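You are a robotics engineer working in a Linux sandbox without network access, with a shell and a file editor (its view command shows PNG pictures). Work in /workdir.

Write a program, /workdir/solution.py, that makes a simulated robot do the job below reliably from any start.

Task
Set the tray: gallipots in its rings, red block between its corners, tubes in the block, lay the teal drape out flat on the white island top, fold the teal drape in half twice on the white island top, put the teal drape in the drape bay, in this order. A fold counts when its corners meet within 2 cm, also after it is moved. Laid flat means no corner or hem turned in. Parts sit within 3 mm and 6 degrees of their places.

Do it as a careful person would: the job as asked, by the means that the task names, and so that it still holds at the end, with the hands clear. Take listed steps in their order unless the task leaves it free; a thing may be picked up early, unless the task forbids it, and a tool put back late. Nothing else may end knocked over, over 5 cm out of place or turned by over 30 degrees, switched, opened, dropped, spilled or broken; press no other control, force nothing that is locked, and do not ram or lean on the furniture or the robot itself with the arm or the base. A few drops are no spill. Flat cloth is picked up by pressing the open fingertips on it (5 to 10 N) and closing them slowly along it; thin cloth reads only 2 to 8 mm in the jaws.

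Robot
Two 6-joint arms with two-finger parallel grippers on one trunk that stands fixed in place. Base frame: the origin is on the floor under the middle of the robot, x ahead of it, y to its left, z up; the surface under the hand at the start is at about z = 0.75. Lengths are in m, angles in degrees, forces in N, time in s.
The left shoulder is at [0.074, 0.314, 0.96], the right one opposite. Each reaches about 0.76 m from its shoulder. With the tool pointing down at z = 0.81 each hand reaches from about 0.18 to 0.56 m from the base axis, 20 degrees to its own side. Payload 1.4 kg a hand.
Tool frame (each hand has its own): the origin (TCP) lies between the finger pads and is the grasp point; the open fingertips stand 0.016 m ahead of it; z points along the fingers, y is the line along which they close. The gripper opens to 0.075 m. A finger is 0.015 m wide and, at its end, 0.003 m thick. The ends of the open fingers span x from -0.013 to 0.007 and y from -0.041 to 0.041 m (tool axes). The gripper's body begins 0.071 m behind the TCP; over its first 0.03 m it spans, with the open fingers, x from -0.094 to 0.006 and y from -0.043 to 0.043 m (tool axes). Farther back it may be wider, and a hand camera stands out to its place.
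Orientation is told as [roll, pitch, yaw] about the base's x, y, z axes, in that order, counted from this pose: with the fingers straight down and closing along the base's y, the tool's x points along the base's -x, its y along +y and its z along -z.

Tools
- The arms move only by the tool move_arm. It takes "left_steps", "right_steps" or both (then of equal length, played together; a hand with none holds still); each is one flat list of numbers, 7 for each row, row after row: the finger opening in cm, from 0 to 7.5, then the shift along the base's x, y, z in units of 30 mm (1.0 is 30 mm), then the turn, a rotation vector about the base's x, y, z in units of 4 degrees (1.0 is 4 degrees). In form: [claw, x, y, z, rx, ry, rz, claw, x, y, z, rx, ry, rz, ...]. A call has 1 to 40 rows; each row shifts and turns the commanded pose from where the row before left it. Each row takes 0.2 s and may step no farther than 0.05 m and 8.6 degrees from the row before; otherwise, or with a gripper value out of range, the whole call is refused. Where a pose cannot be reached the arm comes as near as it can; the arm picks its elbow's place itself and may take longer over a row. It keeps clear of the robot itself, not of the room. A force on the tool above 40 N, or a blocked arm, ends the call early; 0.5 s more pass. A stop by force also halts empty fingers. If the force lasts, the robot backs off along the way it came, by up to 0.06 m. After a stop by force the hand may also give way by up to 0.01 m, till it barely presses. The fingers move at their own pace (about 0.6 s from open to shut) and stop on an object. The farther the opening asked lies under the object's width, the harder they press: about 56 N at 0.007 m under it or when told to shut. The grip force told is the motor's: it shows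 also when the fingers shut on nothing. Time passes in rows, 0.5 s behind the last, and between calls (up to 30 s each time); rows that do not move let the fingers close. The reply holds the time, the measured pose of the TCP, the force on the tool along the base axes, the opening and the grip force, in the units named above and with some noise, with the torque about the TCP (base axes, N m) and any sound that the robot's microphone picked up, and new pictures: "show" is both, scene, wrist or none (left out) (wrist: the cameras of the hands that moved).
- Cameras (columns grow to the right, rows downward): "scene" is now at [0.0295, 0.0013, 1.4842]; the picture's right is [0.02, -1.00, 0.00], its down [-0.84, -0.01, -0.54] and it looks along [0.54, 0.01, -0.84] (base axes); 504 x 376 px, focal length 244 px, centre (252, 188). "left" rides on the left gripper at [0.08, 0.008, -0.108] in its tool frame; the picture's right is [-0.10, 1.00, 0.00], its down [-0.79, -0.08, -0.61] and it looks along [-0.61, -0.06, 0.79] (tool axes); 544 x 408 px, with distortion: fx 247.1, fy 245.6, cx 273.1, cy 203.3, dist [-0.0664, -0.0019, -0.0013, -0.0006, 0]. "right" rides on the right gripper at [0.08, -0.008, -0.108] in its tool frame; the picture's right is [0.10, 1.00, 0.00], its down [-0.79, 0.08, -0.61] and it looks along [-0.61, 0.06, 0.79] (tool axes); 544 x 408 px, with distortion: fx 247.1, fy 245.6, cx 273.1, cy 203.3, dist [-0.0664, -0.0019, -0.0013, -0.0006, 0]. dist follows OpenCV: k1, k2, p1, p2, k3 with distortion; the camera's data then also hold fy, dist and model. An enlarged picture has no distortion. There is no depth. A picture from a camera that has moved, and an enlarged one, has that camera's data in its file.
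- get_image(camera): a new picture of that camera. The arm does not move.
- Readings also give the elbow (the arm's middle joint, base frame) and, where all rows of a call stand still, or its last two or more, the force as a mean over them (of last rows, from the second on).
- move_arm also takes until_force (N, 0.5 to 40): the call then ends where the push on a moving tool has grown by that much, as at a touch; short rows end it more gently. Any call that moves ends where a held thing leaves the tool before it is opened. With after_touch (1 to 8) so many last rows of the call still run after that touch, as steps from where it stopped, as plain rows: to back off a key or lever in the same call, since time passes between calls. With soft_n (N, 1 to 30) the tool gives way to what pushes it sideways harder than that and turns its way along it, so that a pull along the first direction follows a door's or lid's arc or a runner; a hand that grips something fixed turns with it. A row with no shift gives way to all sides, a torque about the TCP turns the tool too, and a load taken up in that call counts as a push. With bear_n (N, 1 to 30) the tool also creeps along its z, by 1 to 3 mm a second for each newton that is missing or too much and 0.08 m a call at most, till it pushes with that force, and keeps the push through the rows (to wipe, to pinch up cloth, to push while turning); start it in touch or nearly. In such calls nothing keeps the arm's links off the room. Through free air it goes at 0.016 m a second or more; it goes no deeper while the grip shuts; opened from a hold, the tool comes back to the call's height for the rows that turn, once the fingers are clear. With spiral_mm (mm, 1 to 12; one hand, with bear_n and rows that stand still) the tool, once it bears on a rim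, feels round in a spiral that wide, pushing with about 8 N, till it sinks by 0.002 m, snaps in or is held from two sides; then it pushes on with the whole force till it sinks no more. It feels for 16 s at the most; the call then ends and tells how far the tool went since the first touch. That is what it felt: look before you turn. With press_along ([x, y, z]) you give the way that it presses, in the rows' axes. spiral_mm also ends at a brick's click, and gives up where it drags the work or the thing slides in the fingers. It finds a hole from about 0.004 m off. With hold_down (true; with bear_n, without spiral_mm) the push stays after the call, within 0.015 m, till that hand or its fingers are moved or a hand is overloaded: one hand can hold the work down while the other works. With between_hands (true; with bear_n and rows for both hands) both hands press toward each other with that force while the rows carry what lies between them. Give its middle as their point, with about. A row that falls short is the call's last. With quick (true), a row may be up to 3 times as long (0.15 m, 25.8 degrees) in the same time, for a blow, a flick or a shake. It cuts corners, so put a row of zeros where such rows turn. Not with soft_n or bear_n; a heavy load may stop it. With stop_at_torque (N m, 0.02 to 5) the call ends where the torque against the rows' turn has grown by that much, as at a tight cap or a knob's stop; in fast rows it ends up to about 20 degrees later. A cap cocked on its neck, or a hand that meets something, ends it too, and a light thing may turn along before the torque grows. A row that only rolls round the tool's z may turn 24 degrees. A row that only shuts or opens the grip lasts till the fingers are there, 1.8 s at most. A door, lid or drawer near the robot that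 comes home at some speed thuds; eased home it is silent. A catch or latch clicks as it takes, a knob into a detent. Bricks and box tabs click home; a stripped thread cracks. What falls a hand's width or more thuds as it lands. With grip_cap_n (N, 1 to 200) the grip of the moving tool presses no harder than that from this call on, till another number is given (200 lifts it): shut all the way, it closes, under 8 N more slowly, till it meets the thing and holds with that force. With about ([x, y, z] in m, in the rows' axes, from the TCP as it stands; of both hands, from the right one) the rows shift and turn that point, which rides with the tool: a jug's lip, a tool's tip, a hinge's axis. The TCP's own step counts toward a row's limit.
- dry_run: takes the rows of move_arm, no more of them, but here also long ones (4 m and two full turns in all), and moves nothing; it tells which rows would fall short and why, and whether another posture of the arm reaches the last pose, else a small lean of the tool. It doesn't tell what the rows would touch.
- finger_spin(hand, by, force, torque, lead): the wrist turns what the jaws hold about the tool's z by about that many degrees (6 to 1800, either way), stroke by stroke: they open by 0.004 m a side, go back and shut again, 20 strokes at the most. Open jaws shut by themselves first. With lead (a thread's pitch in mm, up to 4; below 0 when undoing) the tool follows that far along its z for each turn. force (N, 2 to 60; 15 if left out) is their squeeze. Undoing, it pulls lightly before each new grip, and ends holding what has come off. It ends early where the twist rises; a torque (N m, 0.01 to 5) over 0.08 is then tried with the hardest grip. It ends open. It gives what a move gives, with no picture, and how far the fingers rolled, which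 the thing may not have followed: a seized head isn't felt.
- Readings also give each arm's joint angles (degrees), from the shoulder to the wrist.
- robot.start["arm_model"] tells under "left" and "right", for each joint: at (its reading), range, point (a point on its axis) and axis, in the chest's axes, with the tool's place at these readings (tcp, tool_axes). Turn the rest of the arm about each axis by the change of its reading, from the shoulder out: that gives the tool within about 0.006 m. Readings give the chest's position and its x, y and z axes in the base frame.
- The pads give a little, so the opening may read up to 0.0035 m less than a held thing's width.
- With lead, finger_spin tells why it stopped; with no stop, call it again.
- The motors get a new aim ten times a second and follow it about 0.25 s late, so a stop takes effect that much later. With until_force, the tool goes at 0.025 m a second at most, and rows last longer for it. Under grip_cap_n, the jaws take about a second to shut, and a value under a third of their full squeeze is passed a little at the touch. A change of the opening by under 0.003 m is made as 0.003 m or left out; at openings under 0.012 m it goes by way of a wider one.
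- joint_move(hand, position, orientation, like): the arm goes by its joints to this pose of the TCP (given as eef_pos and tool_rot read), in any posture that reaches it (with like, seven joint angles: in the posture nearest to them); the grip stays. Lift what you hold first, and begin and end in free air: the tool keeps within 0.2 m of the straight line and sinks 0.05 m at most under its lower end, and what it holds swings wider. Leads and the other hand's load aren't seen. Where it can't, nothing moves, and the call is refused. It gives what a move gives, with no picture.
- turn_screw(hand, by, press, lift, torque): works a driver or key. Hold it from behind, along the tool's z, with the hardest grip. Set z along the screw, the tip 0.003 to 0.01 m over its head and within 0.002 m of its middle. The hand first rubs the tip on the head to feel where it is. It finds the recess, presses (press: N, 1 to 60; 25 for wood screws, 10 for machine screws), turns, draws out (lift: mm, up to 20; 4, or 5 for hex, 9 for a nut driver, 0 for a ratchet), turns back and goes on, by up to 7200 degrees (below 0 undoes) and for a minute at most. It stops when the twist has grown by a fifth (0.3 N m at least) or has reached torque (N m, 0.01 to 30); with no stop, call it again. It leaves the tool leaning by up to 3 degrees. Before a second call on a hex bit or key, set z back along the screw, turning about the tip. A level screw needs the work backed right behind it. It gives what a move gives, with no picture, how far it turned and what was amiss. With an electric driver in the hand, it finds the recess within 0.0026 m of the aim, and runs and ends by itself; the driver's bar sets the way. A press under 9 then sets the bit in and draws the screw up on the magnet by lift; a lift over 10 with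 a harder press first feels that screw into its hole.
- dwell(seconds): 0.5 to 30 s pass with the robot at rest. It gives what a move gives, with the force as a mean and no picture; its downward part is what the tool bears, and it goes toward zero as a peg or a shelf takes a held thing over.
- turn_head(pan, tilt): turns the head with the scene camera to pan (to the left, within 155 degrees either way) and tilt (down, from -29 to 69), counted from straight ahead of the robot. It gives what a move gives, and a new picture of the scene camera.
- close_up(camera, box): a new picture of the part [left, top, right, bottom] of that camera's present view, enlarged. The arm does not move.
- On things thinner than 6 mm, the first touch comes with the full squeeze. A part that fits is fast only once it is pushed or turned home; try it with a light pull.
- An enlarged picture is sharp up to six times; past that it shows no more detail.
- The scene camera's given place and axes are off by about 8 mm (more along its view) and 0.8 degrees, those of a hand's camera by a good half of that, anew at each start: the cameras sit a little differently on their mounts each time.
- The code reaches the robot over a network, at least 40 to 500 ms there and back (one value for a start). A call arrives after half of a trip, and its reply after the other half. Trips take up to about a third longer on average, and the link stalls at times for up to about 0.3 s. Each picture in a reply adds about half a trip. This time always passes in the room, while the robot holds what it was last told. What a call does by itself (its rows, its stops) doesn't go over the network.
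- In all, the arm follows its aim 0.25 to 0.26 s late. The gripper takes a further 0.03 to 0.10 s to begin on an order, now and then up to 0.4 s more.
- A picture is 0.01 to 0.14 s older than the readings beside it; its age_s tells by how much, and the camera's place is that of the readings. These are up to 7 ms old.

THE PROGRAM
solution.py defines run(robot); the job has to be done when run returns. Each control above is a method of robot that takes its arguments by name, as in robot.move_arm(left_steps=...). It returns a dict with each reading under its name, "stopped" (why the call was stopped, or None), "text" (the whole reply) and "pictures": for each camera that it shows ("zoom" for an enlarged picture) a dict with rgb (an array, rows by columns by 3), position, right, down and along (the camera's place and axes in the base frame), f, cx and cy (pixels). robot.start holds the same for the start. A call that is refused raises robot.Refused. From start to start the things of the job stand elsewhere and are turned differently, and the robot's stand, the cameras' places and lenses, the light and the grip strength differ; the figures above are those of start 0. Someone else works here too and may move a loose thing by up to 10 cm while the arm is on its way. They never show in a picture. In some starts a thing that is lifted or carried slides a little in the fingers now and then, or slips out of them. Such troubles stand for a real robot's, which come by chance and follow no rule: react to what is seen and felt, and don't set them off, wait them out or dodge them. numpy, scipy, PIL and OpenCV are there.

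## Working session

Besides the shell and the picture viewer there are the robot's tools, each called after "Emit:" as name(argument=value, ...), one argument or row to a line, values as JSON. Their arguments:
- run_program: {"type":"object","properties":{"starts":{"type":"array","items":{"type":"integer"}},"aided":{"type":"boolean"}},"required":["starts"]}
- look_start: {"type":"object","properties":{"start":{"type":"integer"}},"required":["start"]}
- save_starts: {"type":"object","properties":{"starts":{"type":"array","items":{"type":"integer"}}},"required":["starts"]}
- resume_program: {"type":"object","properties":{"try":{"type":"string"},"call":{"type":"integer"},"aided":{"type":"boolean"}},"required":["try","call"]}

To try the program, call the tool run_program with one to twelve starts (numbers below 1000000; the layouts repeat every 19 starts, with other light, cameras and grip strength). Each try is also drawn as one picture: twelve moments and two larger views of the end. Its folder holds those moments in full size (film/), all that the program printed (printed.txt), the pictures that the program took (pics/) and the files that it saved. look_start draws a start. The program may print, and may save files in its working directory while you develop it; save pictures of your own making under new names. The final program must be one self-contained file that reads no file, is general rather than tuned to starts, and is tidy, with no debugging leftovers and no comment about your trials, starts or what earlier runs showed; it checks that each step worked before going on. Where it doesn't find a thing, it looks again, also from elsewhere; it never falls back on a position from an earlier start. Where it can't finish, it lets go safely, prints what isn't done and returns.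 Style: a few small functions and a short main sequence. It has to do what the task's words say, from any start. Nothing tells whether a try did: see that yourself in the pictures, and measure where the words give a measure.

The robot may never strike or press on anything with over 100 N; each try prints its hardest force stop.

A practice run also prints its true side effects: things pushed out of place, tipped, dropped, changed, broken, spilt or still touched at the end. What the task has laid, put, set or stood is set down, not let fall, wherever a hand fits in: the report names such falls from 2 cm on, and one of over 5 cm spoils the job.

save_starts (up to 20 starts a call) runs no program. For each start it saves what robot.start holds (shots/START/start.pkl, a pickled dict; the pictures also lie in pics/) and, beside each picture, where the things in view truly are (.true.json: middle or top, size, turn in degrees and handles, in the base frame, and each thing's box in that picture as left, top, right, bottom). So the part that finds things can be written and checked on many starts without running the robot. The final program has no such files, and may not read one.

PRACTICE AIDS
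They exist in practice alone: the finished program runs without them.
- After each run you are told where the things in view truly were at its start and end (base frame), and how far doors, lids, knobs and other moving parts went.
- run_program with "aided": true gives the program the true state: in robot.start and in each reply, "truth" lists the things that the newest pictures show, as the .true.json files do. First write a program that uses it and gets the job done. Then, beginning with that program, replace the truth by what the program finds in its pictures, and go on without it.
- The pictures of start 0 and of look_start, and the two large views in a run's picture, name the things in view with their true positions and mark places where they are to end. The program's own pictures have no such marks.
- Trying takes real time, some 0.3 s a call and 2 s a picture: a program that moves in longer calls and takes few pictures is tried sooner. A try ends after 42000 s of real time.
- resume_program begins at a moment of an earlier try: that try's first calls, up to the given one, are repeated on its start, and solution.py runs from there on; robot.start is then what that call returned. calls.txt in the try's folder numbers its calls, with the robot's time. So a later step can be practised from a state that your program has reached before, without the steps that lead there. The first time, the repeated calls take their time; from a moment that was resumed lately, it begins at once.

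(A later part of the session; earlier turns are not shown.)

View /workdir/tmp/m.png

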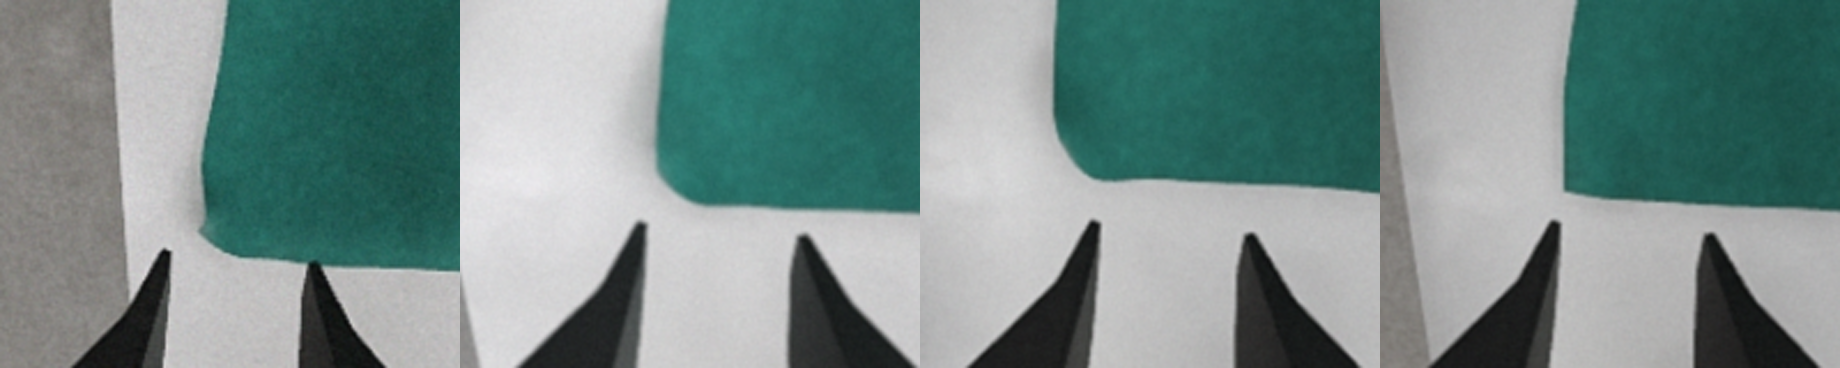

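```bash
cd /workdir && ls dev && wc -l dev/p*.py && cat dev/p1_base.py
```

```text
c0.py
c1.py
c2.py
c3.py
c4.py
c5.py
c6.py
c7.py
d0.py
dbg.py
e1.py
e10.py
e11.py
e12.py
e13.py
e14.py
e15.py
e16.py
e17.py
e18.py
e19.py
e2.py
e20.py
e21.py
e22.py
e23.py
e24.py
e25.py
e26.py
e27.py
e28.py
e29.py
e3.py
e30.py
e31.py
e4.py
e5.py
e6.py
e7.py
e8.py
e9.py
lib0.py
p1_base.py
p2_calib.py
p3_parts.py
p4_drape_sight.py
p5_drape.py
x0.py
x1.py
y0.py
y1.py
z0.py
z1.py
  450 dev/p1_base.py
  250 dev/p2_calib.py
  411 dev/p3_parts.py
   93 dev/p4_drape_sight.py
  378 dev/p5_drape.py
 1582 total
"""Sets the transfer tray, then spreads the teal drape, folds it twice and lays it in its bay."""
import cv2
import numpy as np
from scipy.optimize import least_squares
from scipy.spatial.transform import Rotation

TOP = 0.75                     # height of the island top
FLOOR = TOP + 0.004            # height of the tray's floor
UP = np.array([0.0, 0.0, 1.0])
FINGERS_DOWN = np.diag([-1.0, 1.0, -1.0])
OPEN = 0.075


class Failed(Exception):
    """A step did not work, and trying again has not helped."""


class Slipped(Failed):
    """A thing has left its place or the fingers; the step can begin again."""


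# ---------------------------------------------------------------- geometry

def turn(vector):
    return cv2.Rodrigues(np.asarray(vector, float))[0]


def turn_between(a, b):
    return Rotation.from_matrix(b[:3, :3] @ a[:3, :3].T).as_rotvec()


def frame(origin, axes=np.eye(3)):
    pose = np.eye(4)
    pose[:3, :3], pose[:3, 3] = axes, origin
    return pose


def shifted(pose, shift, spin=(0, 0, 0)):
    """The pose moved, and turned about its own origin, in base axes."""
    return frame(pose[:3, 3] + shift, turn(spin) @ pose[:3, :3])


def gap(a, b):
    return np.r_[b[:3, 3] - a[:3, 3], turn_between(a, b)]


def placed(pose, points):
    return np.asarray(points, float) @ pose[:3, :3].T + pose[:3, 3]


def level(xy, z):
    return np.array([xy[0], xy[1], z])


def unit(vector):
    return vector / np.linalg.norm(vector, axis=-1, keepdims=True)


def heading(vector):
    return np.degrees(np.arctan2(vector[1], vector[0]))


def toward(yaw):
    return np.array([np.cos(np.radians(yaw)), np.sin(np.radians(yaw)), 0.0])


def wrapped(angle, period=360):
    return (angle + period / 2) % period - period / 2


def hand_pose(point, yaw, lean=0.0):
    """Tool pose with a level closing line, the fingers leaning towards yaw."""
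    return frame(point, turn(UP * np.radians(yaw)) @ turn([0, -np.radians(lean), 0]) @ FINGERS_DOWN)


class View:
    """A picture with its camera: `told` is the camera's pose as read, `pose` the corrected one."""

    def __init__(self, picture, correct, cast):
        axes = np.stack([picture["right"], picture["down"], picture["along"]], axis=1)
        self.told = frame(picture["position"], Rotation.from_matrix(axes).as_matrix())
        self.correct = correct
        self.refresh()
        self.lens = np.array([[picture["f"], 0, picture["cx"] - 0.5],
                              [0, picture.get("fy", picture["f"]), picture["cy"] - 0.5], [0, 0, 1]])
        self.dist = np.array(picture.get("dist", np.zeros(5)), float)
        self.rgb = (picture["rgb"] / cast).astype(np.float32)
        self.size = np.array(self.rgb.shape[1::-1])

    def refresh(self):
        self.pose = self.correct(self.told)

    @property
    def origin(self):
        return self.pose[:3, 3]

    def project(self, points):
        local = placed(np.linalg.inv(self.pose), points)
        flat = local[..., :2] / np.maximum(local[..., 2:], 1e-3)
        x, y = np.moveaxis(np.clip(flat, -1.6, 1.6), -1, 0)
        k1, k2, p1, p2, k3 = self.dist
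        r2 = x * x + y * y
        k = 1 + r2 * (k1 + r2 * (k2 + r2 * k3))
        bent = [x * k + 2 * p1 * x * y + p2 * (r2 + 2 * x * x), y * k + 2 * p2 * x * y + p1 * (r2 + 2 * y * y)]
        return np.stack(bent, axis=-1) * self.lens.diagonal()[:2] + self.lens[:2, 2]

    def local_rays(self, pixels):
        pixels = np.asarray(pixels, float).reshape(-1, 1, 2)
        if not len(pixels):
            return np.zeros((0, 3))
        flat = cv2.undistortPointsIter(pixels, self.lens, self.dist, None, None, (3, 20, 1e-6))[:, 0]
        return np.c_[flat, np.ones(len(flat))]

    def rays(self, pixels):
        return self.local_rays(pixels) @ self.pose[:3, :3].T

    def on_level(self, pixels, z):
        return meet_level(self.origin, self.rays(pixels), z)

    def shows(self, pixels, margin=3):
        return np.all((pixels > margin) & (pixels < self.size - 1 - margin), axis=-1)

    def sample(self, image, points):
        return sample(image, self.project(points))


def meet_level(origin, rays, z):
    return origin + rays * ((z - origin[2]) / np.minimum(rays[:, 2], -1e-6))[:, None]


def sample(image, pixels):
    """Image values at fractional pixels, which come as rows by columns by 2."""
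    pixels = pixels.astype(np.float32)
    return cv2.remap(image, pixels[..., 0], pixels[..., 1], cv2.INTER_LINEAR, borderMode=cv2.BORDER_REPLICATE)


def colour_cast(rgb):
    """A camera's colour cast, judged from the lighter ones of the pixels that are nearly grey."""
    some = rgb[::4, ::4].reshape(-1, 3).astype(float)
    some = some[(some.max(1) < 250) & (some.min(1) > 0.55 * some.max(1)) & (some.min(1) > 50)]
    if len(some) < 200:
        return np.ones(3)
    some = some[some[:, 0] >= np.median(some[:, 0])]
    return np.median(some / some.mean(1, keepdims=True), axis=0)


# ---------------------------------------------------------------- arms

JOINTS = [0, 1, 3, 4, 5, 6]                                    # the third reading is no joint
FRICTION = np.radians([0.2, 0.55, 0.45, 0.45, 0.4, 0.35])      # how far a moving joint trails its aim
STIFFNESS = np.array([80.0, 80, 80, 20, 10, 10])               # N m / rad
SAG = 0.00015                                                  # m / N by which the arm bends unread
ELBOW_BENT = np.radians(27)
STAND = np.array([0.176, 0.44, 0.858])                          # the arms keep out of this box round the robot
HAND_BALLS = np.array([[0.08, 0, -0.108, 0.026], [0.03, 0, -0.14, 0.015],          # camera and its rod
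                       [-0.044, 0.018, -0.112, 0.046], [-0.044, -0.018, -0.112, 0.046],
                       [-0.01, 0.042, -0.09, 0.018], [-0.01, -0.042, -0.09, 0.018], [-0.03, 0, -0.06, 0.035]])
LINK_RADII = (0.06, 0.045, 0.04, 0.04)
NO_BALLS = np.zeros((0, 4))


class Arm:
    """Kinematics of one arm, with the errors of its joint readings and of its camera's mount."""

    def __init__(self, side, start):
        model, chest = start["arm_model"][side], np.array(start["chest position"])
        self.side = side
        self.zero = np.radians(model["at"])[JOINTS]
        self.limits = np.radians(model["range"])[JOINTS] + np.radians([4, -4])
        self.limits[2, 0] = ELBOW_BENT
        self.points = np.array(model["point"])[JOINTS] + chest
        self.axes = unit(np.array(model["axis"])[JOINTS])
        self.tool = frame(model["tcp"] + chest, Rotation.from_matrix(np.transpose(model["tool_axes"])).as_matrix())
        self.offsets, self.mount = np.zeros(6), np.zeros(6)
        self.lead = np.array([-FRICTION, FRICTION])   # aim minus angle, turning down and up
        self.way = np.zeros(6)
        self.obstacles = NO_BALLS
        self.read(start)
        self.aim, self.opening = self.angles, OPEN

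    def read(self, reply):
        axes = Rotation.from_euler("xyz", reply[self.side + "_tool_rot"], degrees=True).as_matrix()
        told = frame(reply[self.side + "_eef_pos"], axes @ FINGERS_DOWN)
        self.angles = np.radians(reply[self.side + "_joint angles"])[JOINTS]
        pose, jacobian = self.forward(self.angles)
        weight = np.array([1, 1, 1, 0.1, 0.1, 0.1])
        self.angles = self.angles + damped_solve(jacobian * weight[:, None], gap(pose, told) * weight, 0.05)
        self.told = told
        self.width = reply[self.side + "_width"]
        self.force = np.array(reply[self.side + "_contact_force"])

    def chain(self, angles):
        """The joints' points and axes, and the tool's pose, at these joint angles."""
        chain, points, axes = np.eye(4), [], []
        for point, axis, angle in zip(self.points, self.axes, angles - self.zero):
            points.append(placed(chain, point))
            axes.append(chain[:3, :3] @ axis)
            spin = turn(axis * angle)
            chain = chain @ frame(point - spin @ point, spin)
        return np.array(points), np.array(axes), chain @ self.tool

    def forward(self, angles):
        """Tool pose and Jacobian at these joint angles."""
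        points, axes, pose = self.chain(angles)
        return pose, np.vstack([np.cross(axes, pose[:3, 3] - points).T, axes.T])

    def hull(self, angles):
        """Balls, as x, y, z and radius, that cover the hand and then the arm."""
        points, _, pose = self.chain(angles)
        links = [np.c_[np.linspace(a, b, 7), np.full(7, radius)]
                 for a, b, radius in zip(points[1:], points[2:], LINK_RADII)]
        return np.vstack([np.c_[placed(pose, HAND_BALLS[:, :3]), HAND_BALLS[:, 3]], *links])

    def solve(self, pose, angles=None):
        """Joint readings that put the tool at this true pose, and whether they reach it."""
        if angles is None:
            swing = np.radians(self.bearing(pose[:3, 3])) * self.axes[0, 2]
            angles = np.r_[swing, np.radians([25, 95, 50, 90, 0])]
        weight, miss = np.array([1, 1, 1, 0.2, 0.2, 0.2]), 0
        for _ in range(30):
            now, jacobian = self.forward(angles + self.offsets)
            error = gap(now, pose) * weight
            if np.linalg.norm(error) < 5e-5 or abs(miss - np.linalg.norm(error)) < 0.01 * miss:
                break
            miss = np.linalg.norm(error)
            step = damped_solve(jacobian * weight[:, None], error, 0.01)
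            angles = np.clip(angles + step * min(1, 0.4 / np.abs(step).max()), *self.limits.T)
        return angles, np.linalg.norm(error) < 1e-3

    def strain(self, pose, other=NO_BALLS, force=0):
        """How awkward a pose is: infinite where it is out of reach or the hand has no room."""
        angles, found = self.solve(pose)
        if not found or np.any(np.abs(angles[:, None] - self.limits) < 0.05) or self.room(angles, force) < 0:
            return np.inf
        crowding = max(0, 0.045 - ball_gap(self.hull(angles + self.offsets), other))
        return max(0, 50 - np.degrees(angles[2])) + 3000 * crowding

    def reaches(self, *poses):
        return all(self.strain(pose) < np.inf for pose in poses)

    def room(self, angles, force=0):
        """The hand's distance from the robot's stand, from the island and from what stands on it."""
        aim = angles + self.yielding(angles, -UP * force) if force else angles
        told, true = self.hull(aim)[:len(HAND_BALLS)], self.hull(angles + self.offsets)
        stand = (np.abs(told[:, :3]) - told[:, 3:] - STAND).max(1).min()
        return min(stand, (true[:, 2] - true[:, 3]).min() - TOP - 0.006, ball_gap(true, self.obstacles))

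    def yielding(self, angles, push):
        """How far the joints' aims have to lie beyond their angles for the tool to push so."""
        return self.forward(angles)[1][:3].T @ push / STIFFNESS

    def bearing(self, point):
        return heading(point - self.points[0])

    def true_tool(self, angles, told, offsets):
        return self.forward(angles + offsets)[0] @ np.linalg.inv(self.forward(angles)[0]) @ told

    @property
    def pose(self):
        return self.true_tool(self.angles, self.told, self.offsets)

    @property
    def point(self):
        return self.pose[:3, 3]

    def correct_by(self, shift):
        """Takes it that the tool truly lies shifted by so much from where it was thought to be."""
        self.offsets = self.offsets + damped_solve(self.forward(self.angles)[1], np.r_[shift, 0, 0, 0], 0.02)

    def camera_correction(self):
        """A function from the camera's told pose to its true one, for the present posture."""
        angles, told = self.angles, self.told

        def correct(camera, errors=None):
            errors = np.r_[self.offsets, self.mount] if errors is None else errors
            on_tool = shifted(np.linalg.inv(told) @ camera, errors[6:9], errors[9:])
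            return self.true_tool(angles, told, errors[:6]) @ on_tool
        return correct

    def aims(self, poses, push):
        """Joint aims that follow the poses, leading friction and pushing with the given force."""
        angles, aims = self.angles, []
        for pose in poses:
            before, angles = angles, self.solve(pose, angles)[0]
            if np.linalg.norm(self.forward(angles + self.offsets)[0][:3, 3] - pose[:3, 3]) > 0.01:
                raise Failed(f"a place is out of the {self.side} arm's reach")
            self.way = np.clip(self.way + (angles - before) / np.radians(0.06), -1, 1)
            lead = (self.lead[0] * (1 - self.way) + self.lead[1] * (1 + self.way)) / 2
            aims.append(angles + lead + self.yielding(angles, push))
        self.goal = angles
        return aims

    def learn_lead(self):
        self.aim = self.angles + np.clip(self.aim - self.angles, -0.035, 0.035)
        short = np.clip(self.goal - self.angles, -0.01, 0.01) * 0.6
        self.lead += np.outer([1, 0], short * (self.way < -0.5)) + np.outer([0, 1], short * (self.way > 0.5))
        self.lead = np.clip(self.lead, np.array([-3 * FRICTION, -FRICTION]), np.array([FRICTION, 3 * FRICTION]))

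    def row(self, aim, opening):
        step = gap(self.forward(self.aim)[0], self.forward(aim)[0])
        self.aim = aim
        return [opening * 100, *(step[:3] / 0.03), *(np.degrees(step[3:]) / 4)]


def ball_gap(some, others):
    gaps = np.linalg.norm(some[:, None, :3] - others[:, :3], axis=2) - some[:, 3:] - others[:, 3]
    return gaps.min(initial=1.0)


def damped_solve(matrix, wanted, damping):
    return matrix.T @ np.linalg.solve(matrix @ matrix.T + damping ** 2 * np.eye(len(wanted)), wanted)


def steps_needed(a, b, shift, degrees):
    step = gap(a, b)
    return max(1, int(np.ceil(max(np.linalg.norm(step[:3]) / shift, np.degrees(np.linalg.norm(step[3:])) / degrees))))


class Rig:
    """The robot: moves its arms along true poses and takes pictures with corrected cameras."""

    def __init__(self, robot):
        self.robot = robot
        self.left, self.right = self.arms = [Arm(side, robot.start) for side in ("left", "right")]
        self.head_errors = np.zeros(6)
        self.casts = {camera: colour_cast(picture["rgb"]) for camera, picture in robot.start["pictures"].items()}
        self.scene = self.view(robot.start["pictures"]["scene"])
        self.eyes = {arm: (self.view(robot.start["pictures"][arm.side], arm), arm.pose) for arm in self.arms}

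    def other(self, arm):
        return self.right if arm is self.left else self.left

    def hull_beside(self, arm):
        other = self.other(arm)
        return other.hull(other.angles + other.offsets)

    def view(self, picture, arm=None):
        if arm:
            return View(picture, arm.camera_correction(), self.casts[arm.side])
        return View(picture, self.correct_head, self.casts["scene"])

    def correct_head(self, camera, errors=None):
        errors = self.head_errors if errors is None else errors
        return camera @ frame(errors[:3], turn(errors[3:]))

    def call(self, tool, **arguments):
        reply = getattr(self.robot, tool)(**arguments)
        for arm in self.arms:
            if arm.side + "_eef_pos" in reply:
                arm.read(reply)
        return reply

    def look(self, arm=None):
        """A whole picture from this arm's camera, or from the head's."""
        camera = arm.side if arm else "scene"
        view = self.view(self.call("get_image", camera=camera)["pictures"][camera], arm)
        if not arm:
            self.scene = view
        return view

    def zoom(self, points, arm=None):
        """A picture from this arm's camera, or from the head's, enlarged to hold these points."""
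        whole = self.scene
        if arm:
            whole, hand = self.eyes[arm]
            points = placed(hand @ np.linalg.inv(arm.pose), points)
        pixels, size = whole.project(points), whole.size
        half = size / 2 * np.clip((np.ptp(pixels, axis=0) / size).max(), 1 / 6, 1)
        middle = np.clip((pixels.min(0) + pixels.max(0)) / 2, half, size - half)
        box = [int(round(edge)) for edge in (*(middle - half), *(middle + half))]
        return self.view(self.call("close_up", camera=arm.side if arm else "scene", box=box)["pictures"]["zoom"], arm)

    def play(self, aims, openings=None, **options):
        """Sends the arms through joint aims; returns why they were stopped, or None."""
        if self.clearance(aims) < 0.008:
            raise Failed("the arms would get in each other's way")
        rows, longest = {arm: [] for arm in aims}, (0.14, 24) if options.get("quick") else (0.047, 8)
        for index in range(len(next(iter(aims.values())))):
            ends = {arm: (arm.aim, aims[arm][index]) for arm in aims}
            parts = max(steps_needed(arm.forward(a)[0], arm.forward(b)[0], *longest) for arm, (a, b) in ends.items())
            for arm, (a, b) in ends.items():
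                opening = openings[arm][index] if openings else arm.opening
                rows[arm] += [arm.row(a + (b - a) * (part + 1) / parts, opening) for part in range(parts)]
                arm.opening = opening
        for first in range(0, len(next(iter(rows.values()))), 40):
            steps = {arm.side + "_steps": np.ravel(rows[arm][first:first + 40]).tolist() for arm in aims}
            reply = self.call("move_arm", **steps, **options)
            halted = [arm for arm in aims if reply["stopped"] or f"{arm.side} hand out of reach" in reply["text"]]
            for arm in halted:
                arm.aim, arm.way = arm.angles, np.zeros(6)
            if halted:
                return reply["stopped"] or "out of reach"
        return None

    def clearance(self, aims):
        """How near the arms come to each other on their way through these joint aims."""
        count = len(next(iter(aims.values())))
        hulls = [[arm.hull(angles + arm.offsets) for angles in aims.get(arm, [arm.angles] * count)] for arm in self.arms]
        return min(map(ball_gap, *hulls))

    def move(self, paths, speed=0.18, push=(0, 0, 0), learn=True, **options):
        """Takes each arm in straight lines through its poses, all in step."""
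        last, poses = {arm: arm.pose for arm in paths}, {arm: [] for arm in paths}
        for index in range(len(next(iter(paths.values())))):
            count = max(steps_needed(last[arm], paths[arm][index], speed * 0.2, 7.5) for arm in paths)
            for arm in paths:
                step = gap(last[arm], paths[arm][index])
                poses[arm] += [shifted(last[arm], step[:3] * part, step[3:] * part)
                               for part in np.arange(1, count + 1) / count]
                last[arm] = paths[arm][index]
        stopped = self.play({arm: arm.aims(poses[arm], np.array(push)) for arm in paths}, **options)
        if learn and not stopped and not np.any(push):
            for arm in paths:
                arm.learn_lead()
        return stopped

    def travel(self, goals, **options):
        """Swings each arm through the free air to its pose, round its own base and evenly in height."""
        if not all(arm.solve(pose)[1] for arm, pose in goals.items()):
            raise Failed("a place is out of reach")
        ends = {arm: (arm.angles, arm.solve(pose)[0]) for arm, pose in goals.items()}
        count = max(max(steps_needed(arm.pose, goals[arm], 0.033, 5.5), int(np.abs(b - a).max() / 0.11))
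                    for arm, (a, b) in ends.items())
        paths = {arm: [arm.forward(angles + arm.offsets)[0] for angles in np.linspace(a, b, count + 1)[1:]]
                 for arm, (a, b) in ends.items()}
        for arm, path in paths.items():
            for pose, z in zip(path, np.linspace(arm.point[2], path[-1][2, 3], count + 1)[1:]):
                pose[2, 3] = z
        return self.move(paths, speed=0.23, **options)

    def settle(self, poses, within=0.001, tries=4):
        """Repeats a move until friction leaves the tools no farther off than that."""
        for _ in range(tries):
            off = {arm: [pose] for arm, pose in poses.items() if np.linalg.norm(pose[:3, 3] - arm.point) > within}
            if not off or self.move(off):
                break

    def press(self, arm, pose, force):
        """Presses on a surface that is expected at this pose; returns how much lower it was felt."""
        self.move({arm: [shifted(pose, UP * 0.012)]}, speed=0.1)
        stages = [(0.009, 0), (0.006, 0), (0.003, 0), (0, 0), (0, 1 / 3), (0, 2 / 3), (0, 1)]
        self.play({arm: [arm.aims([shifted(pose, UP * z)], -UP * force * part)[0] for z, part in stages]})
        lower = pose[2, 3] - arm.point[2] - force * SAG
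        arm.correct_by(UP * lower)
        return lower

    def grip(self, arms, opening, steps=1, **options):
        openings = {arm: np.linspace(arm.opening, opening, steps + 1)[1:] for arm in arms}
        return self.play({arm: [arm.aim] * steps for arm in arms}, openings, **options)
```

```bash
cd /workdir && cat dev/p5_drape.py
```

```text
# ---------------------------------------------------------------- holding the drape by a hem

FINGER_END = 0.016
BESIDE = 0.008                 # a hem is taken with one finger on it and one so far beside it
LEANS, ROLLS = np.arange(-36, 73, 6), np.arange(-42, 91, 6)


class Hold:
    """A hand's place on a hem, so far along it from a corner; `inward` points across the hem into the cloth."""

    def __init__(self, arm, corner, along, reach, inward, yaw, lean=0):
        self.arm, self.corner, self.along, self.reach, self.inward = arm, corner, along, reach, inward
        self.side, self.yaw, self.lean, self.roll = np.sign(yaw), yaw, lean, 0

    @property
    def tip(self):
        return placed(self.arm.pose, [0, 0, FINGER_END])

    def pose(self, tip, lean, roll):
        """The tool's pose, leaning along the hem and rolled inwards about it, with the fingertips there."""
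        upright = hand_pose(tip, heading(self.inward) + self.yaw, lean)
        axes = turn(np.cross(self.inward, UP) * np.radians(roll)) @ upright[:3, :3]
        return frame(tip - axes @ [0, 0, FINGER_END], axes)

    def place(self, corner):
        """Where the fingertips belong when the corner lies there."""
        return level(corner + (self.along + self.inward) * self.reach, TOP)

    def sight(self, view, doubt):
        """Finds the corner, and the hand's place on the hem, in a picture; tells whether both show."""
        points = teal_outline(view)
        corner = sight_corner(points, self.corner, self.along, self.inward, doubt) if self.reach else self.corner
        hem = None if corner is None else sight_hem(points, corner + self.along * self.reach, self.inward)
        if hem is not None:
            self.corner, self.hem = corner, level(hem, TOP)
        return hem is not None

    def ease(self, tips, roll, other, rolls=ROLLS, force=0):
        """The lean and roll nearest to the wanted ones that reach these places at ease beside the other arm."""
        best = (np.inf, None)
        for cost, *tilt in sorted((1.5 * abs(a - self.lean) + abs(b - roll), a, b) for a in LEANS for b in rolls):
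            if cost >= best[0]:
                break
            for tip in tips:
                cost += self.arm.strain(self.pose(tip, *tilt), other, force) / len(tips) if cost < best[0] else 0
            best = min(best, (cost, tilt), key=lambda option: option[0])
        if best[1] is None:
            raise Failed(f"the drape is out of the {self.arm.side} arm's reach")
        return best[1]


def look_at_hem(rig, hold, tilt):
    """Brings the hand over its place on the hem, and returns a picture that shows the corner."""
    arm = hold.arm
    for back, doubt in ((0.07, 0.04), (0.15, 0.12), (0.07, 0.04), (0.11, 0.12), (0.07, 0.04)):
        tip = level(hold.corner + hold.along * hold.reach + hold.inward * 0.01, TOP)
        away = unit(UP * 0.4 - hold.pose(tip, *hold.ease([tip], tilt, NO_BALLS))[:3, 2])
        over = tip + away * back
        rig.travel({arm: hold.pose(over, *hold.ease([tip + UP * 0.01, over], tilt, rig.hull_beside(arm)))})
        view = rig.look(arm)
        if hold.sight(view, doubt) and doubt < 0.05:
            return view
    raise Slipped("the drape's hem was not where it had been seen")


def scoop(rig, hold, tilt, bite, force):
    """Presses one fingertip on the cloth and sweeps the hem up against it with the other."""
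    arm = hold.arm
    for bite in bite + np.array([0, 0.003, 0.006, 0.009]):
        arm.opening = opening = bite + BESIDE
        view = look_at_hem(rig, hold, tilt)
        for _ in range(4):
            tip = hold.hem + hold.inward * (bite - opening / 2)
            lean, _ = hold.ease([tip, tip + hold.inward * opening / 2], tilt, rig.hull_beside(arm), [tilt], force)
            lower = rig.press(arm, hold.pose(tip, lean, tilt), force)
            view.refresh()
            hold.sight(view, 0.04)
            off = (hold.tip - hold.hem) @ hold.inward + opening / 2 - bite
            log('NOTE press', arm.side, round(lower, 4), 'lean', lean, 'off', round(off, 4), 'J3', round(np.degrees(arm.angles[2])))
            if abs(lower) < 0.004 and abs(off) < 0.004:
                break
        inner = level(hold.tip + hold.inward * opening / 2, TOP)
        widths = np.r_[np.arange(opening - 0.005, 0.0115, -0.005), 0]
        poses = [hold.pose(inner - hold.inward * max(width, 0.003) / 2, lean, tilt) for width in widths]
        if rig.play({arm: arm.aims(poses, -force * UP)}, {arm: widths}):
            rig.grip([arm], 0)
        rig.move({arm: [shifted(poses[-1], UP * 0.012)]}, speed=0.05, learn=False)
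        hold.taken = (inner - hold.hem) @ hold.inward
        log('NOTE scoop', arm.side, arm.width, 'taken', round(hold.taken, 4), 'reach', round((inner - hold.corner) @ hold.along, 4))
        if arm.width > 0.0008:
            hold.reach, hold.start, hold.lean = (inner - hold.corner) @ hold.along, inner, lean
            return
        rig.grip([arm], opening)
        rig.move({arm: [shifted(poses[0], UP * 0.05)]})
    raise Failed("the drape's hem could not be picked up")


def gather(rig, hold):
    """Sets a fingertip on the table on either side of a corner, and shuts them on all its layers."""
    arm, force = hold.arm, 9
    for hold.reach in hold.reach + np.array([0, 0.003, 0.006]):
        arm.opening, hold.lean = min(OPEN, 3 * hold.reach + 0.022), 6
        view, hold.lean = look_at_hem(rig, hold, 0), 42
        for _ in range(4):
            lean, _ = hold.ease([hold.place(hold.corner)], 0, rig.hull_beside(arm), [0], force)
            lower = rig.press(arm, hold.pose(hold.place(hold.corner), lean, 0), force)
            view.refresh()
            hold.sight(view, 0.04)
            if max(abs(lower), apart(hold.tip, hold.place(hold.corner))) < 0.004:
                break
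        pose, hold.start = hold.pose(level(hold.tip, TOP), lean, 0), level(hold.tip, TOP)
        widths = np.r_[np.arange(arm.opening - 0.008, 0.0115, -0.008), 0]
        if rig.play({arm: arm.aims([pose] * len(widths), -force * UP)}, {arm: widths}):
            rig.grip([arm], 0)
        log('NOTE key gather', arm.side[0], arm.width, 'lean', lean, ((hold.tip - hold.corner) @ np.c_[hold.inward, hold.along] * 1000).round())
        taken = (hold.tip - hold.corner) @ (hold.inward + hold.along) / 2
        rig.move({arm: [shifted(pose, UP * 0.012)]}, speed=0.05, learn=False)
        if arm.width > 0.0008:
            hold.reach, hold.taken, hold.lean = taken, taken, lean
            return
        rig.grip([arm], OPEN)
        rig.move({arm: [shifted(pose, UP * 0.05)]})
    raise Failed("the drape's corner could not be picked up")


def carry(rig, ways, tilts=None, speed=0.12, push=(0, 0, 0)):
    """Takes the fingertips of each hold through its points, all in step; tilts holds yaw, lean and roll for each."""
    last, paths = {hold: hold.tip for hold in ways}, {hold.arm: [] for hold in ways}
    hulls = {arm: arm.hull(arm.angles + arm.offsets) for arm in rig.arms}
    for index, ends in enumerate(zip(*ways.values())):
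        count = int(max(np.linalg.norm(end - last[hold]) for hold, end in zip(ways, ends)) / (0.6 * speed)) + 1
        for hold, tilt in zip(ways, np.broadcast_to(tilts[index], (2, 3)) if tilts else []):
            hold.yaw, hold.lean, hold.roll = tilt * [hold.side, 1, 1]
        for tips in np.linspace(list(last.values()), ends, count + 1)[1:]:
            for hold, tip in zip(ways, tips):
                arm, other = hold.arm, hulls[rig.other(hold.arm)]
                pose = hold.pose(tip, *hold.ease([tip], hold.roll, other))
                paths[arm].append(pose)
                hulls[arm] = arm.hull(arm.solve(pose)[0] + arm.offsets)
        last = dict(zip(ways, ends))
    if rig.move(paths, speed=speed, push=push) or any(hold.arm.opening == 0 and hold.arm.width < 0.0008 for hold in ways):
        raise Slipped("the drape slipped out of the fingers")


def let_go(rig, ends):
    """Opens the fingers at these places just over the top, so that the hem unrolls and lies flat, and withdraws."""
    rig.settle({hold.arm: shifted(hold.arm.pose, end - hold.tip) for hold, end in ends.items()}, 0.0015, 2)
    note_release(rig, ends)
    rig.grip(rig.arms, 0.06, 3)
    carry(rig, {hold: hold.tip + np.outer([0.035, 0.08], UP) for hold in ends})
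    rest(rig, rig.arms)


def rest(rig, arms):
    for arm in arms[::-1]:
        rig.travel({arm: rest_pose(arm)})


# ---------------------------------------------------------------- sliding the drape under the fingertips

def touch_cloth(rig, arm, point, force, lean=0, opening=0.012, yaw=None):
    """Presses the fingertips on the cloth, and returns the hand's place."""
    tip = level(point, CLOTH)
    hold = Hold(arm, tip, toward(90), 0, toward(0), arm.bearing(tip) if yaw is None else yaw, lean)
    pose = hold.pose(tip, *hold.ease([tip, tip + UP * 0.04], 0, rig.hull_beside(arm), [0], force))
    arm.opening = opening
    rig.travel({arm: shifted(pose, UP * 0.04)})
    for _ in range(3):
        if abs(rig.press(arm, pose, force)) < 0.004:
            break
    return hold


def lift_fingers(rig, holds):
    carry(rig, {hold: hold.tip + np.outer([0.012, 0.045], UP) for hold in holds}, speed=0.08)


def slide_cloth(rig, arm, point, shift):
    """Presses the fingertips on the cloth and slides it along."""
    hold = touch_cloth(rig, arm, point, 5)
    end, way = hold.tip + shift, unit(shift)
    for lead in (0, 1, 1):
        short = (end - hold.tip) @ way
        if short > 0.002:
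            carry(rig, {hold: [end + way * short * lead]}, speed=0.04, push=5 * (0.5 * way - UP))
    lift_fingers(rig, [hold])


# ---------------------------------------------------------------- spreading, folding and stowing the drape

def within_reach(rig):
    """The ends of the drape's near hem, after they have been pushed clear of the robot."""
    for _ in range(3):
        left, right = near_hem(survey_drape(rig))
        across = unit(left - right)
        ends = [(rig.left, left, -across), (rig.right, right, across)]
        close = [(arm, end, along) for arm, end, along in ends if end[0] < 0.258]
        for arm, end, along in close:
            slide_cloth(rig, arm, end + np.cross(across, UP) * 0.05 + along * 0.05, toward(0) * (0.28 - end[0]))
            rest(rig, [arm])
        if not close:
            return left, right
    raise Failed("the drape's hem lies too near the robot")


def spread(rig, tray):
    """Lifts the drape by its near hem till it hangs free, swings it out and lays it down towards the robot."""
    left, right = within_reach(rig)
    across = unit(left - right)
    inward = np.cross(across, UP)
    holds = [Hold(rig.left, left, -across, P['spread'], inward, -90), Hold(rig.right, right, across, P['spread'], inward, -90)]
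    for hold in holds:
        scoop(rig, hold, 1, 0.029, 10)
    high = DRAPE[0] - holds[0].taken + 0.035
    carry(rig, {hold: [hold.start + inward * 0.1 + UP * 0.17, hold.start + inward * 0.12 + UP * high] for hold in holds},
          [(90, 0, 20), (90, 0, 60)])
    rim = placed(tray, TRAY_RIM).min(0)
    corner = level([max(0.262, rim[0] - 0.017), rim[1] - 0.037], TOP)
    span, run = DRAPE[1] + 0.006 - holds[0].reach - holds[1].reach, 0.625 - corner[0]
    for hold in holds:
        hold.inward, hold.lean = toward(0), 0
    ends = {hold: corner + [hold.taken, -holds[0].reach - aside, 0] for hold, aside in zip(holds, (0, span))}
    carry(rig, {hold: [end + [run - 0.135, 0, high]] for hold, end in ends.items()}, [(90, 0, 75)])
    rig.call("dwell", seconds=1.5)
    path = np.array([[run, 0, high], [run - 0.02, 0, run - 0.02], [0.2, 0, 0.225], [0.04, 0, 0.07]])
    carry(rig, {hold: end + path for hold, end in ends.items()}, [(90, 0, roll) for roll in (75, 70, 45, 36)], speed=0.23)
    ends = {hold: end + [0.006, 0, 0.028] for hold, end in ends.items()}
    carry(rig, {hold: [end] for hold, end in ends.items()}, speed=0.08)
    let_go(rig, ends)


def smooth(rig):
    """Draws the far corners forward where a ridge keeps a side short."""
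    corners = four_corners(survey_drape(rig))
    for near, far, other in (corners[[0, 3, 2]], corners[[1, 2, 3]]):
        way, short = unit(far - near), DRAPE[0] - np.linalg.norm(far - near)
        if short > 0.014:
            slide_cloth(rig, rig.right, far - way * 0.06 + unit(other - far) * 0.045, way * (short - 0.006))
    rest(rig, [rig.right])


def near_holds(rig, reaches, yaws):
    left, right, far_right, far_left = four_corners(survey_drape(rig))
    way = unit(far_left + far_right - left - right)
    across = np.cross(way, UP)
    return [Hold(*place, way, yaw) for *place, yaw in zip(rig.arms, (left, right), (across, -across), reaches, yaws)]


def take_hem(rig):
    holds = near_holds(rig, (P['r1'], P['r1']), (-90, -90))
    for hold in holds[::-1]:
        scoop(rig, hold, 1, 0.028, 10)
    return holds


def take_corners(rig, depths):
    holds = near_holds(rig, depths, (-45, 45))
    for hold in holds[::-1]:
        gather(rig, hold)
    return holds


def landing_places(holds, free):
    """Where the fingertips let go for the held corners to fall on the free ones, without stretching the hem."""
    left, right = (level(free[hold], TOP) + hold.along * (hold.reach + hold.lead[0])
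                   - hold.inward * (hold.taken + hold.lead[1]) for hold in holds)
    excess = max(0, apart(left, right) - apart(holds[0].start, holds[1].start) + 0.002)
    log('NOTE closer', round(excess, 4))
    return dict(zip(holds, (left + holds[0].along * excess / 2, right + holds[1].along * excess / 2)))


def fold(rig, holds, length, far, tilts):
    """Lifts the held corners till the far ones are drawn within reach, and turns them over onto those."""
    way, near = holds[0].inward, np.mean([hold.corner[0] for hold in holds])
    taken = np.mean([hold.taken for hold in holds])
    ahead, half, high = 0.25 - near - taken, length / 2 - 0.018 - taken, length + 0.325 - taken - far
    rise = np.outer([0, ahead, ahead, ahead + 0.03], way) + np.outer([0.06, half, high, half], UP)
    carry(rig, {hold: hold.start + hold.along * 0.003 + rise for hold in holds}, tilts[:4])
    free, seen = {hold: hold.corner + way * (far - near) for hold in holds}, set()
    for stages in ([], [(0.5, 0.7)], [(0.27, 0.5)]):
        if stages:
            carry(rig, {hold: end + half * np.array(stages) @ [-way, UP]
                        for hold, end in landing_places(holds, free).items()}, speed=0.1)
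        stage_note(rig, holds)
        for hold in holds[::-1]:
            corner = sight_corner(teal_outline(rig.look(hold.arm)), free[hold], hold.along, -way, 0.06)
            note_free(hold, corner, free)
            if corner is not None:
                for other in set(holds) - seen - {hold}:
                    free[other] = free[other] + corner - free[hold]
                free[hold] = corner
                seen.add(hold)
    ends = {hold: end + UP * P['H'] for hold, end in landing_places(holds, free).items()}
    carry(rig, {hold: [end + (UP - way) * 0.02, end] for hold, end in ends.items()}, tilts[4:], 0.08)
    FREE[0] = free
    stage_note(rig, holds)
    let_go(rig, ends)


def fold_once(rig, tray):
    holds = left, right = take_hem(rig)
    left.lead, right.lead = (-0.002, 0.016), (0.014, 0.01)
    far = max(0.46, tray[0, 3] + 0.145)
    fold(rig, holds, DRAPE[0], far, [(90, 0, roll) for roll in (0, 0, 0, 0, -18, -30)])


def fold_again(rig, tray):
    holds = left, right = near_holds(rig, (0.03, P['r2']), (-90, P['yaw']))
    left.lean = right.lean = 30
    if P['yaw'] == 90:
        scoop(rig, right, 5, 0.036, 20)
        right.lead, tilts = (0.006, 0.008), [(90, 24, roll) for roll in (0, 0, 0, 0, -18, -30)]
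    else:
        gather(rig, right)
        right.lead, tilts = (0.003, 0.006), [(45, 18, 0), (30, 0, 0), (30, 0, 0), (45, 12, 0), (-25, -30, 0), (-45, -36, 0)]
    stage_note(rig, holds)
    scoop(rig, left, 2, 0.03, 12)
    left.lead = (0.004, 0.012)
    fold(rig, holds, DRAPE[1], 0.47, [((90, 24, roll), tilt) for roll, tilt in zip((0, 0, 0, 0, -18, -30), tilts)])


def press_crease(rig):
    """Presses the open fingertips on the crease, all along it."""
    points = survey_drape(rig)
    left, right = four_corners(points)[:2]
    along, last = unit(right - left), apart(left, right) - OPEN - 0.016
    for start in np.unique(np.minimum([0, 0.025, 0.05, 0.15, 0.175, 0.2, last], last)):
        spot = left + along * (start + OPEN / 2 + 0.008)
        edge = sight_hem(points, spot, np.cross(UP, along))
        spot = (spot if edge is None else edge) + np.cross(UP, along) * 0.008
        lift_fingers(rig, [touch_cloth(rig, rig.right, spot, 8, opening=OPEN, yaw=heading(along) + 90)])
    rest(rig, [rig.right])


def right_rim(tray):
    return placed(tray, TRAY_RIM)[:, 1].min()


def turn_right(rig, places, spots):
    """Slides the folded drape through these places, turning it by a quarter under a fingertip of each hand."""
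    corners = four_corners(survey_drape(rig))
    knots = np.vstack([[*corners.mean(0)[:2], heading([1, -1, -1, 1] @ corners) - 90], np.c_[places, [-30, -60, -93]]])
    path = np.vstack([knots[0], *(np.linspace(a, b, 4)[1:] for a, b in zip(knots, knots[1:]))])
    ways = {}
    for arm, spot, lean in zip(rig.arms, spots, (30, 12)):
        first, *tips = [placed(upright(level(place, CLOTH), place[2]), [*spot, 0]) for place in path]
        ways[touch_cloth(rig, arm, first, 4, lean, 0.004)] = tips
    carry(rig, ways, speed=0.08, push=-4 * UP)
    lift_fingers(rig, ways)
    rest(rig, rig.arms)


def turn_strip(rig, tray):
    rim = right_rim(tray)
    turn_right(rig, [(0.43, rim - 0.232), (0.47, rim - 0.21), (0.5, rim - 0.165)], [(-0.078, 0.03), (0.06, -0.125)])


def turn_packet(rig, tray):
    rim = right_rim(tray)
    turn_right(rig, [(0.4, rim - 0.165), (0.415, rim - 0.165), (0.425, rim - 0.15)], [(-0.055, 0.07), (0.04, -0.07)])


def stow(rig, tray):
    """Lifts the packet by its near corners, and lays it into the bay."""
    holds = take_corners(rig, (0.016, P['deep']))
    pairs(rig, 'held', FOUR)
    carry(rig, {hold: hold.start + np.array([[0.04, 0, 0.1], [0.14, 0, 0.25]]) for hold in holds}, [(45, 18, 0)] * 2)
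    span = apart(holds[0].start, holds[1].start) - 0.004
    ends = {hold: placed(tray, BAY + [-0.085, -hold.side * span / 2, 0]) for hold in holds}
    for hold in holds:
        hold.inward = tray[:3, 0]
    carry(rig, {hold: [end + [0.14, 0, 0.23]] for hold, end in ends.items()})
    probe(rig, 'over'); pairs(rig, 'over', FOUR)
    carry(rig, {hold: end + np.array([[0.14, 0, 0.15], [0.04, 0, 0.07], [0, 0, 0.012]]) for hold, end in ends.items()},
          [(45, lean, 0) for lean in (18, 24, 36)], speed=0.1)
    let_go(rig, {hold: end + UP * 0.012 for hold, end in ends.items()})
```

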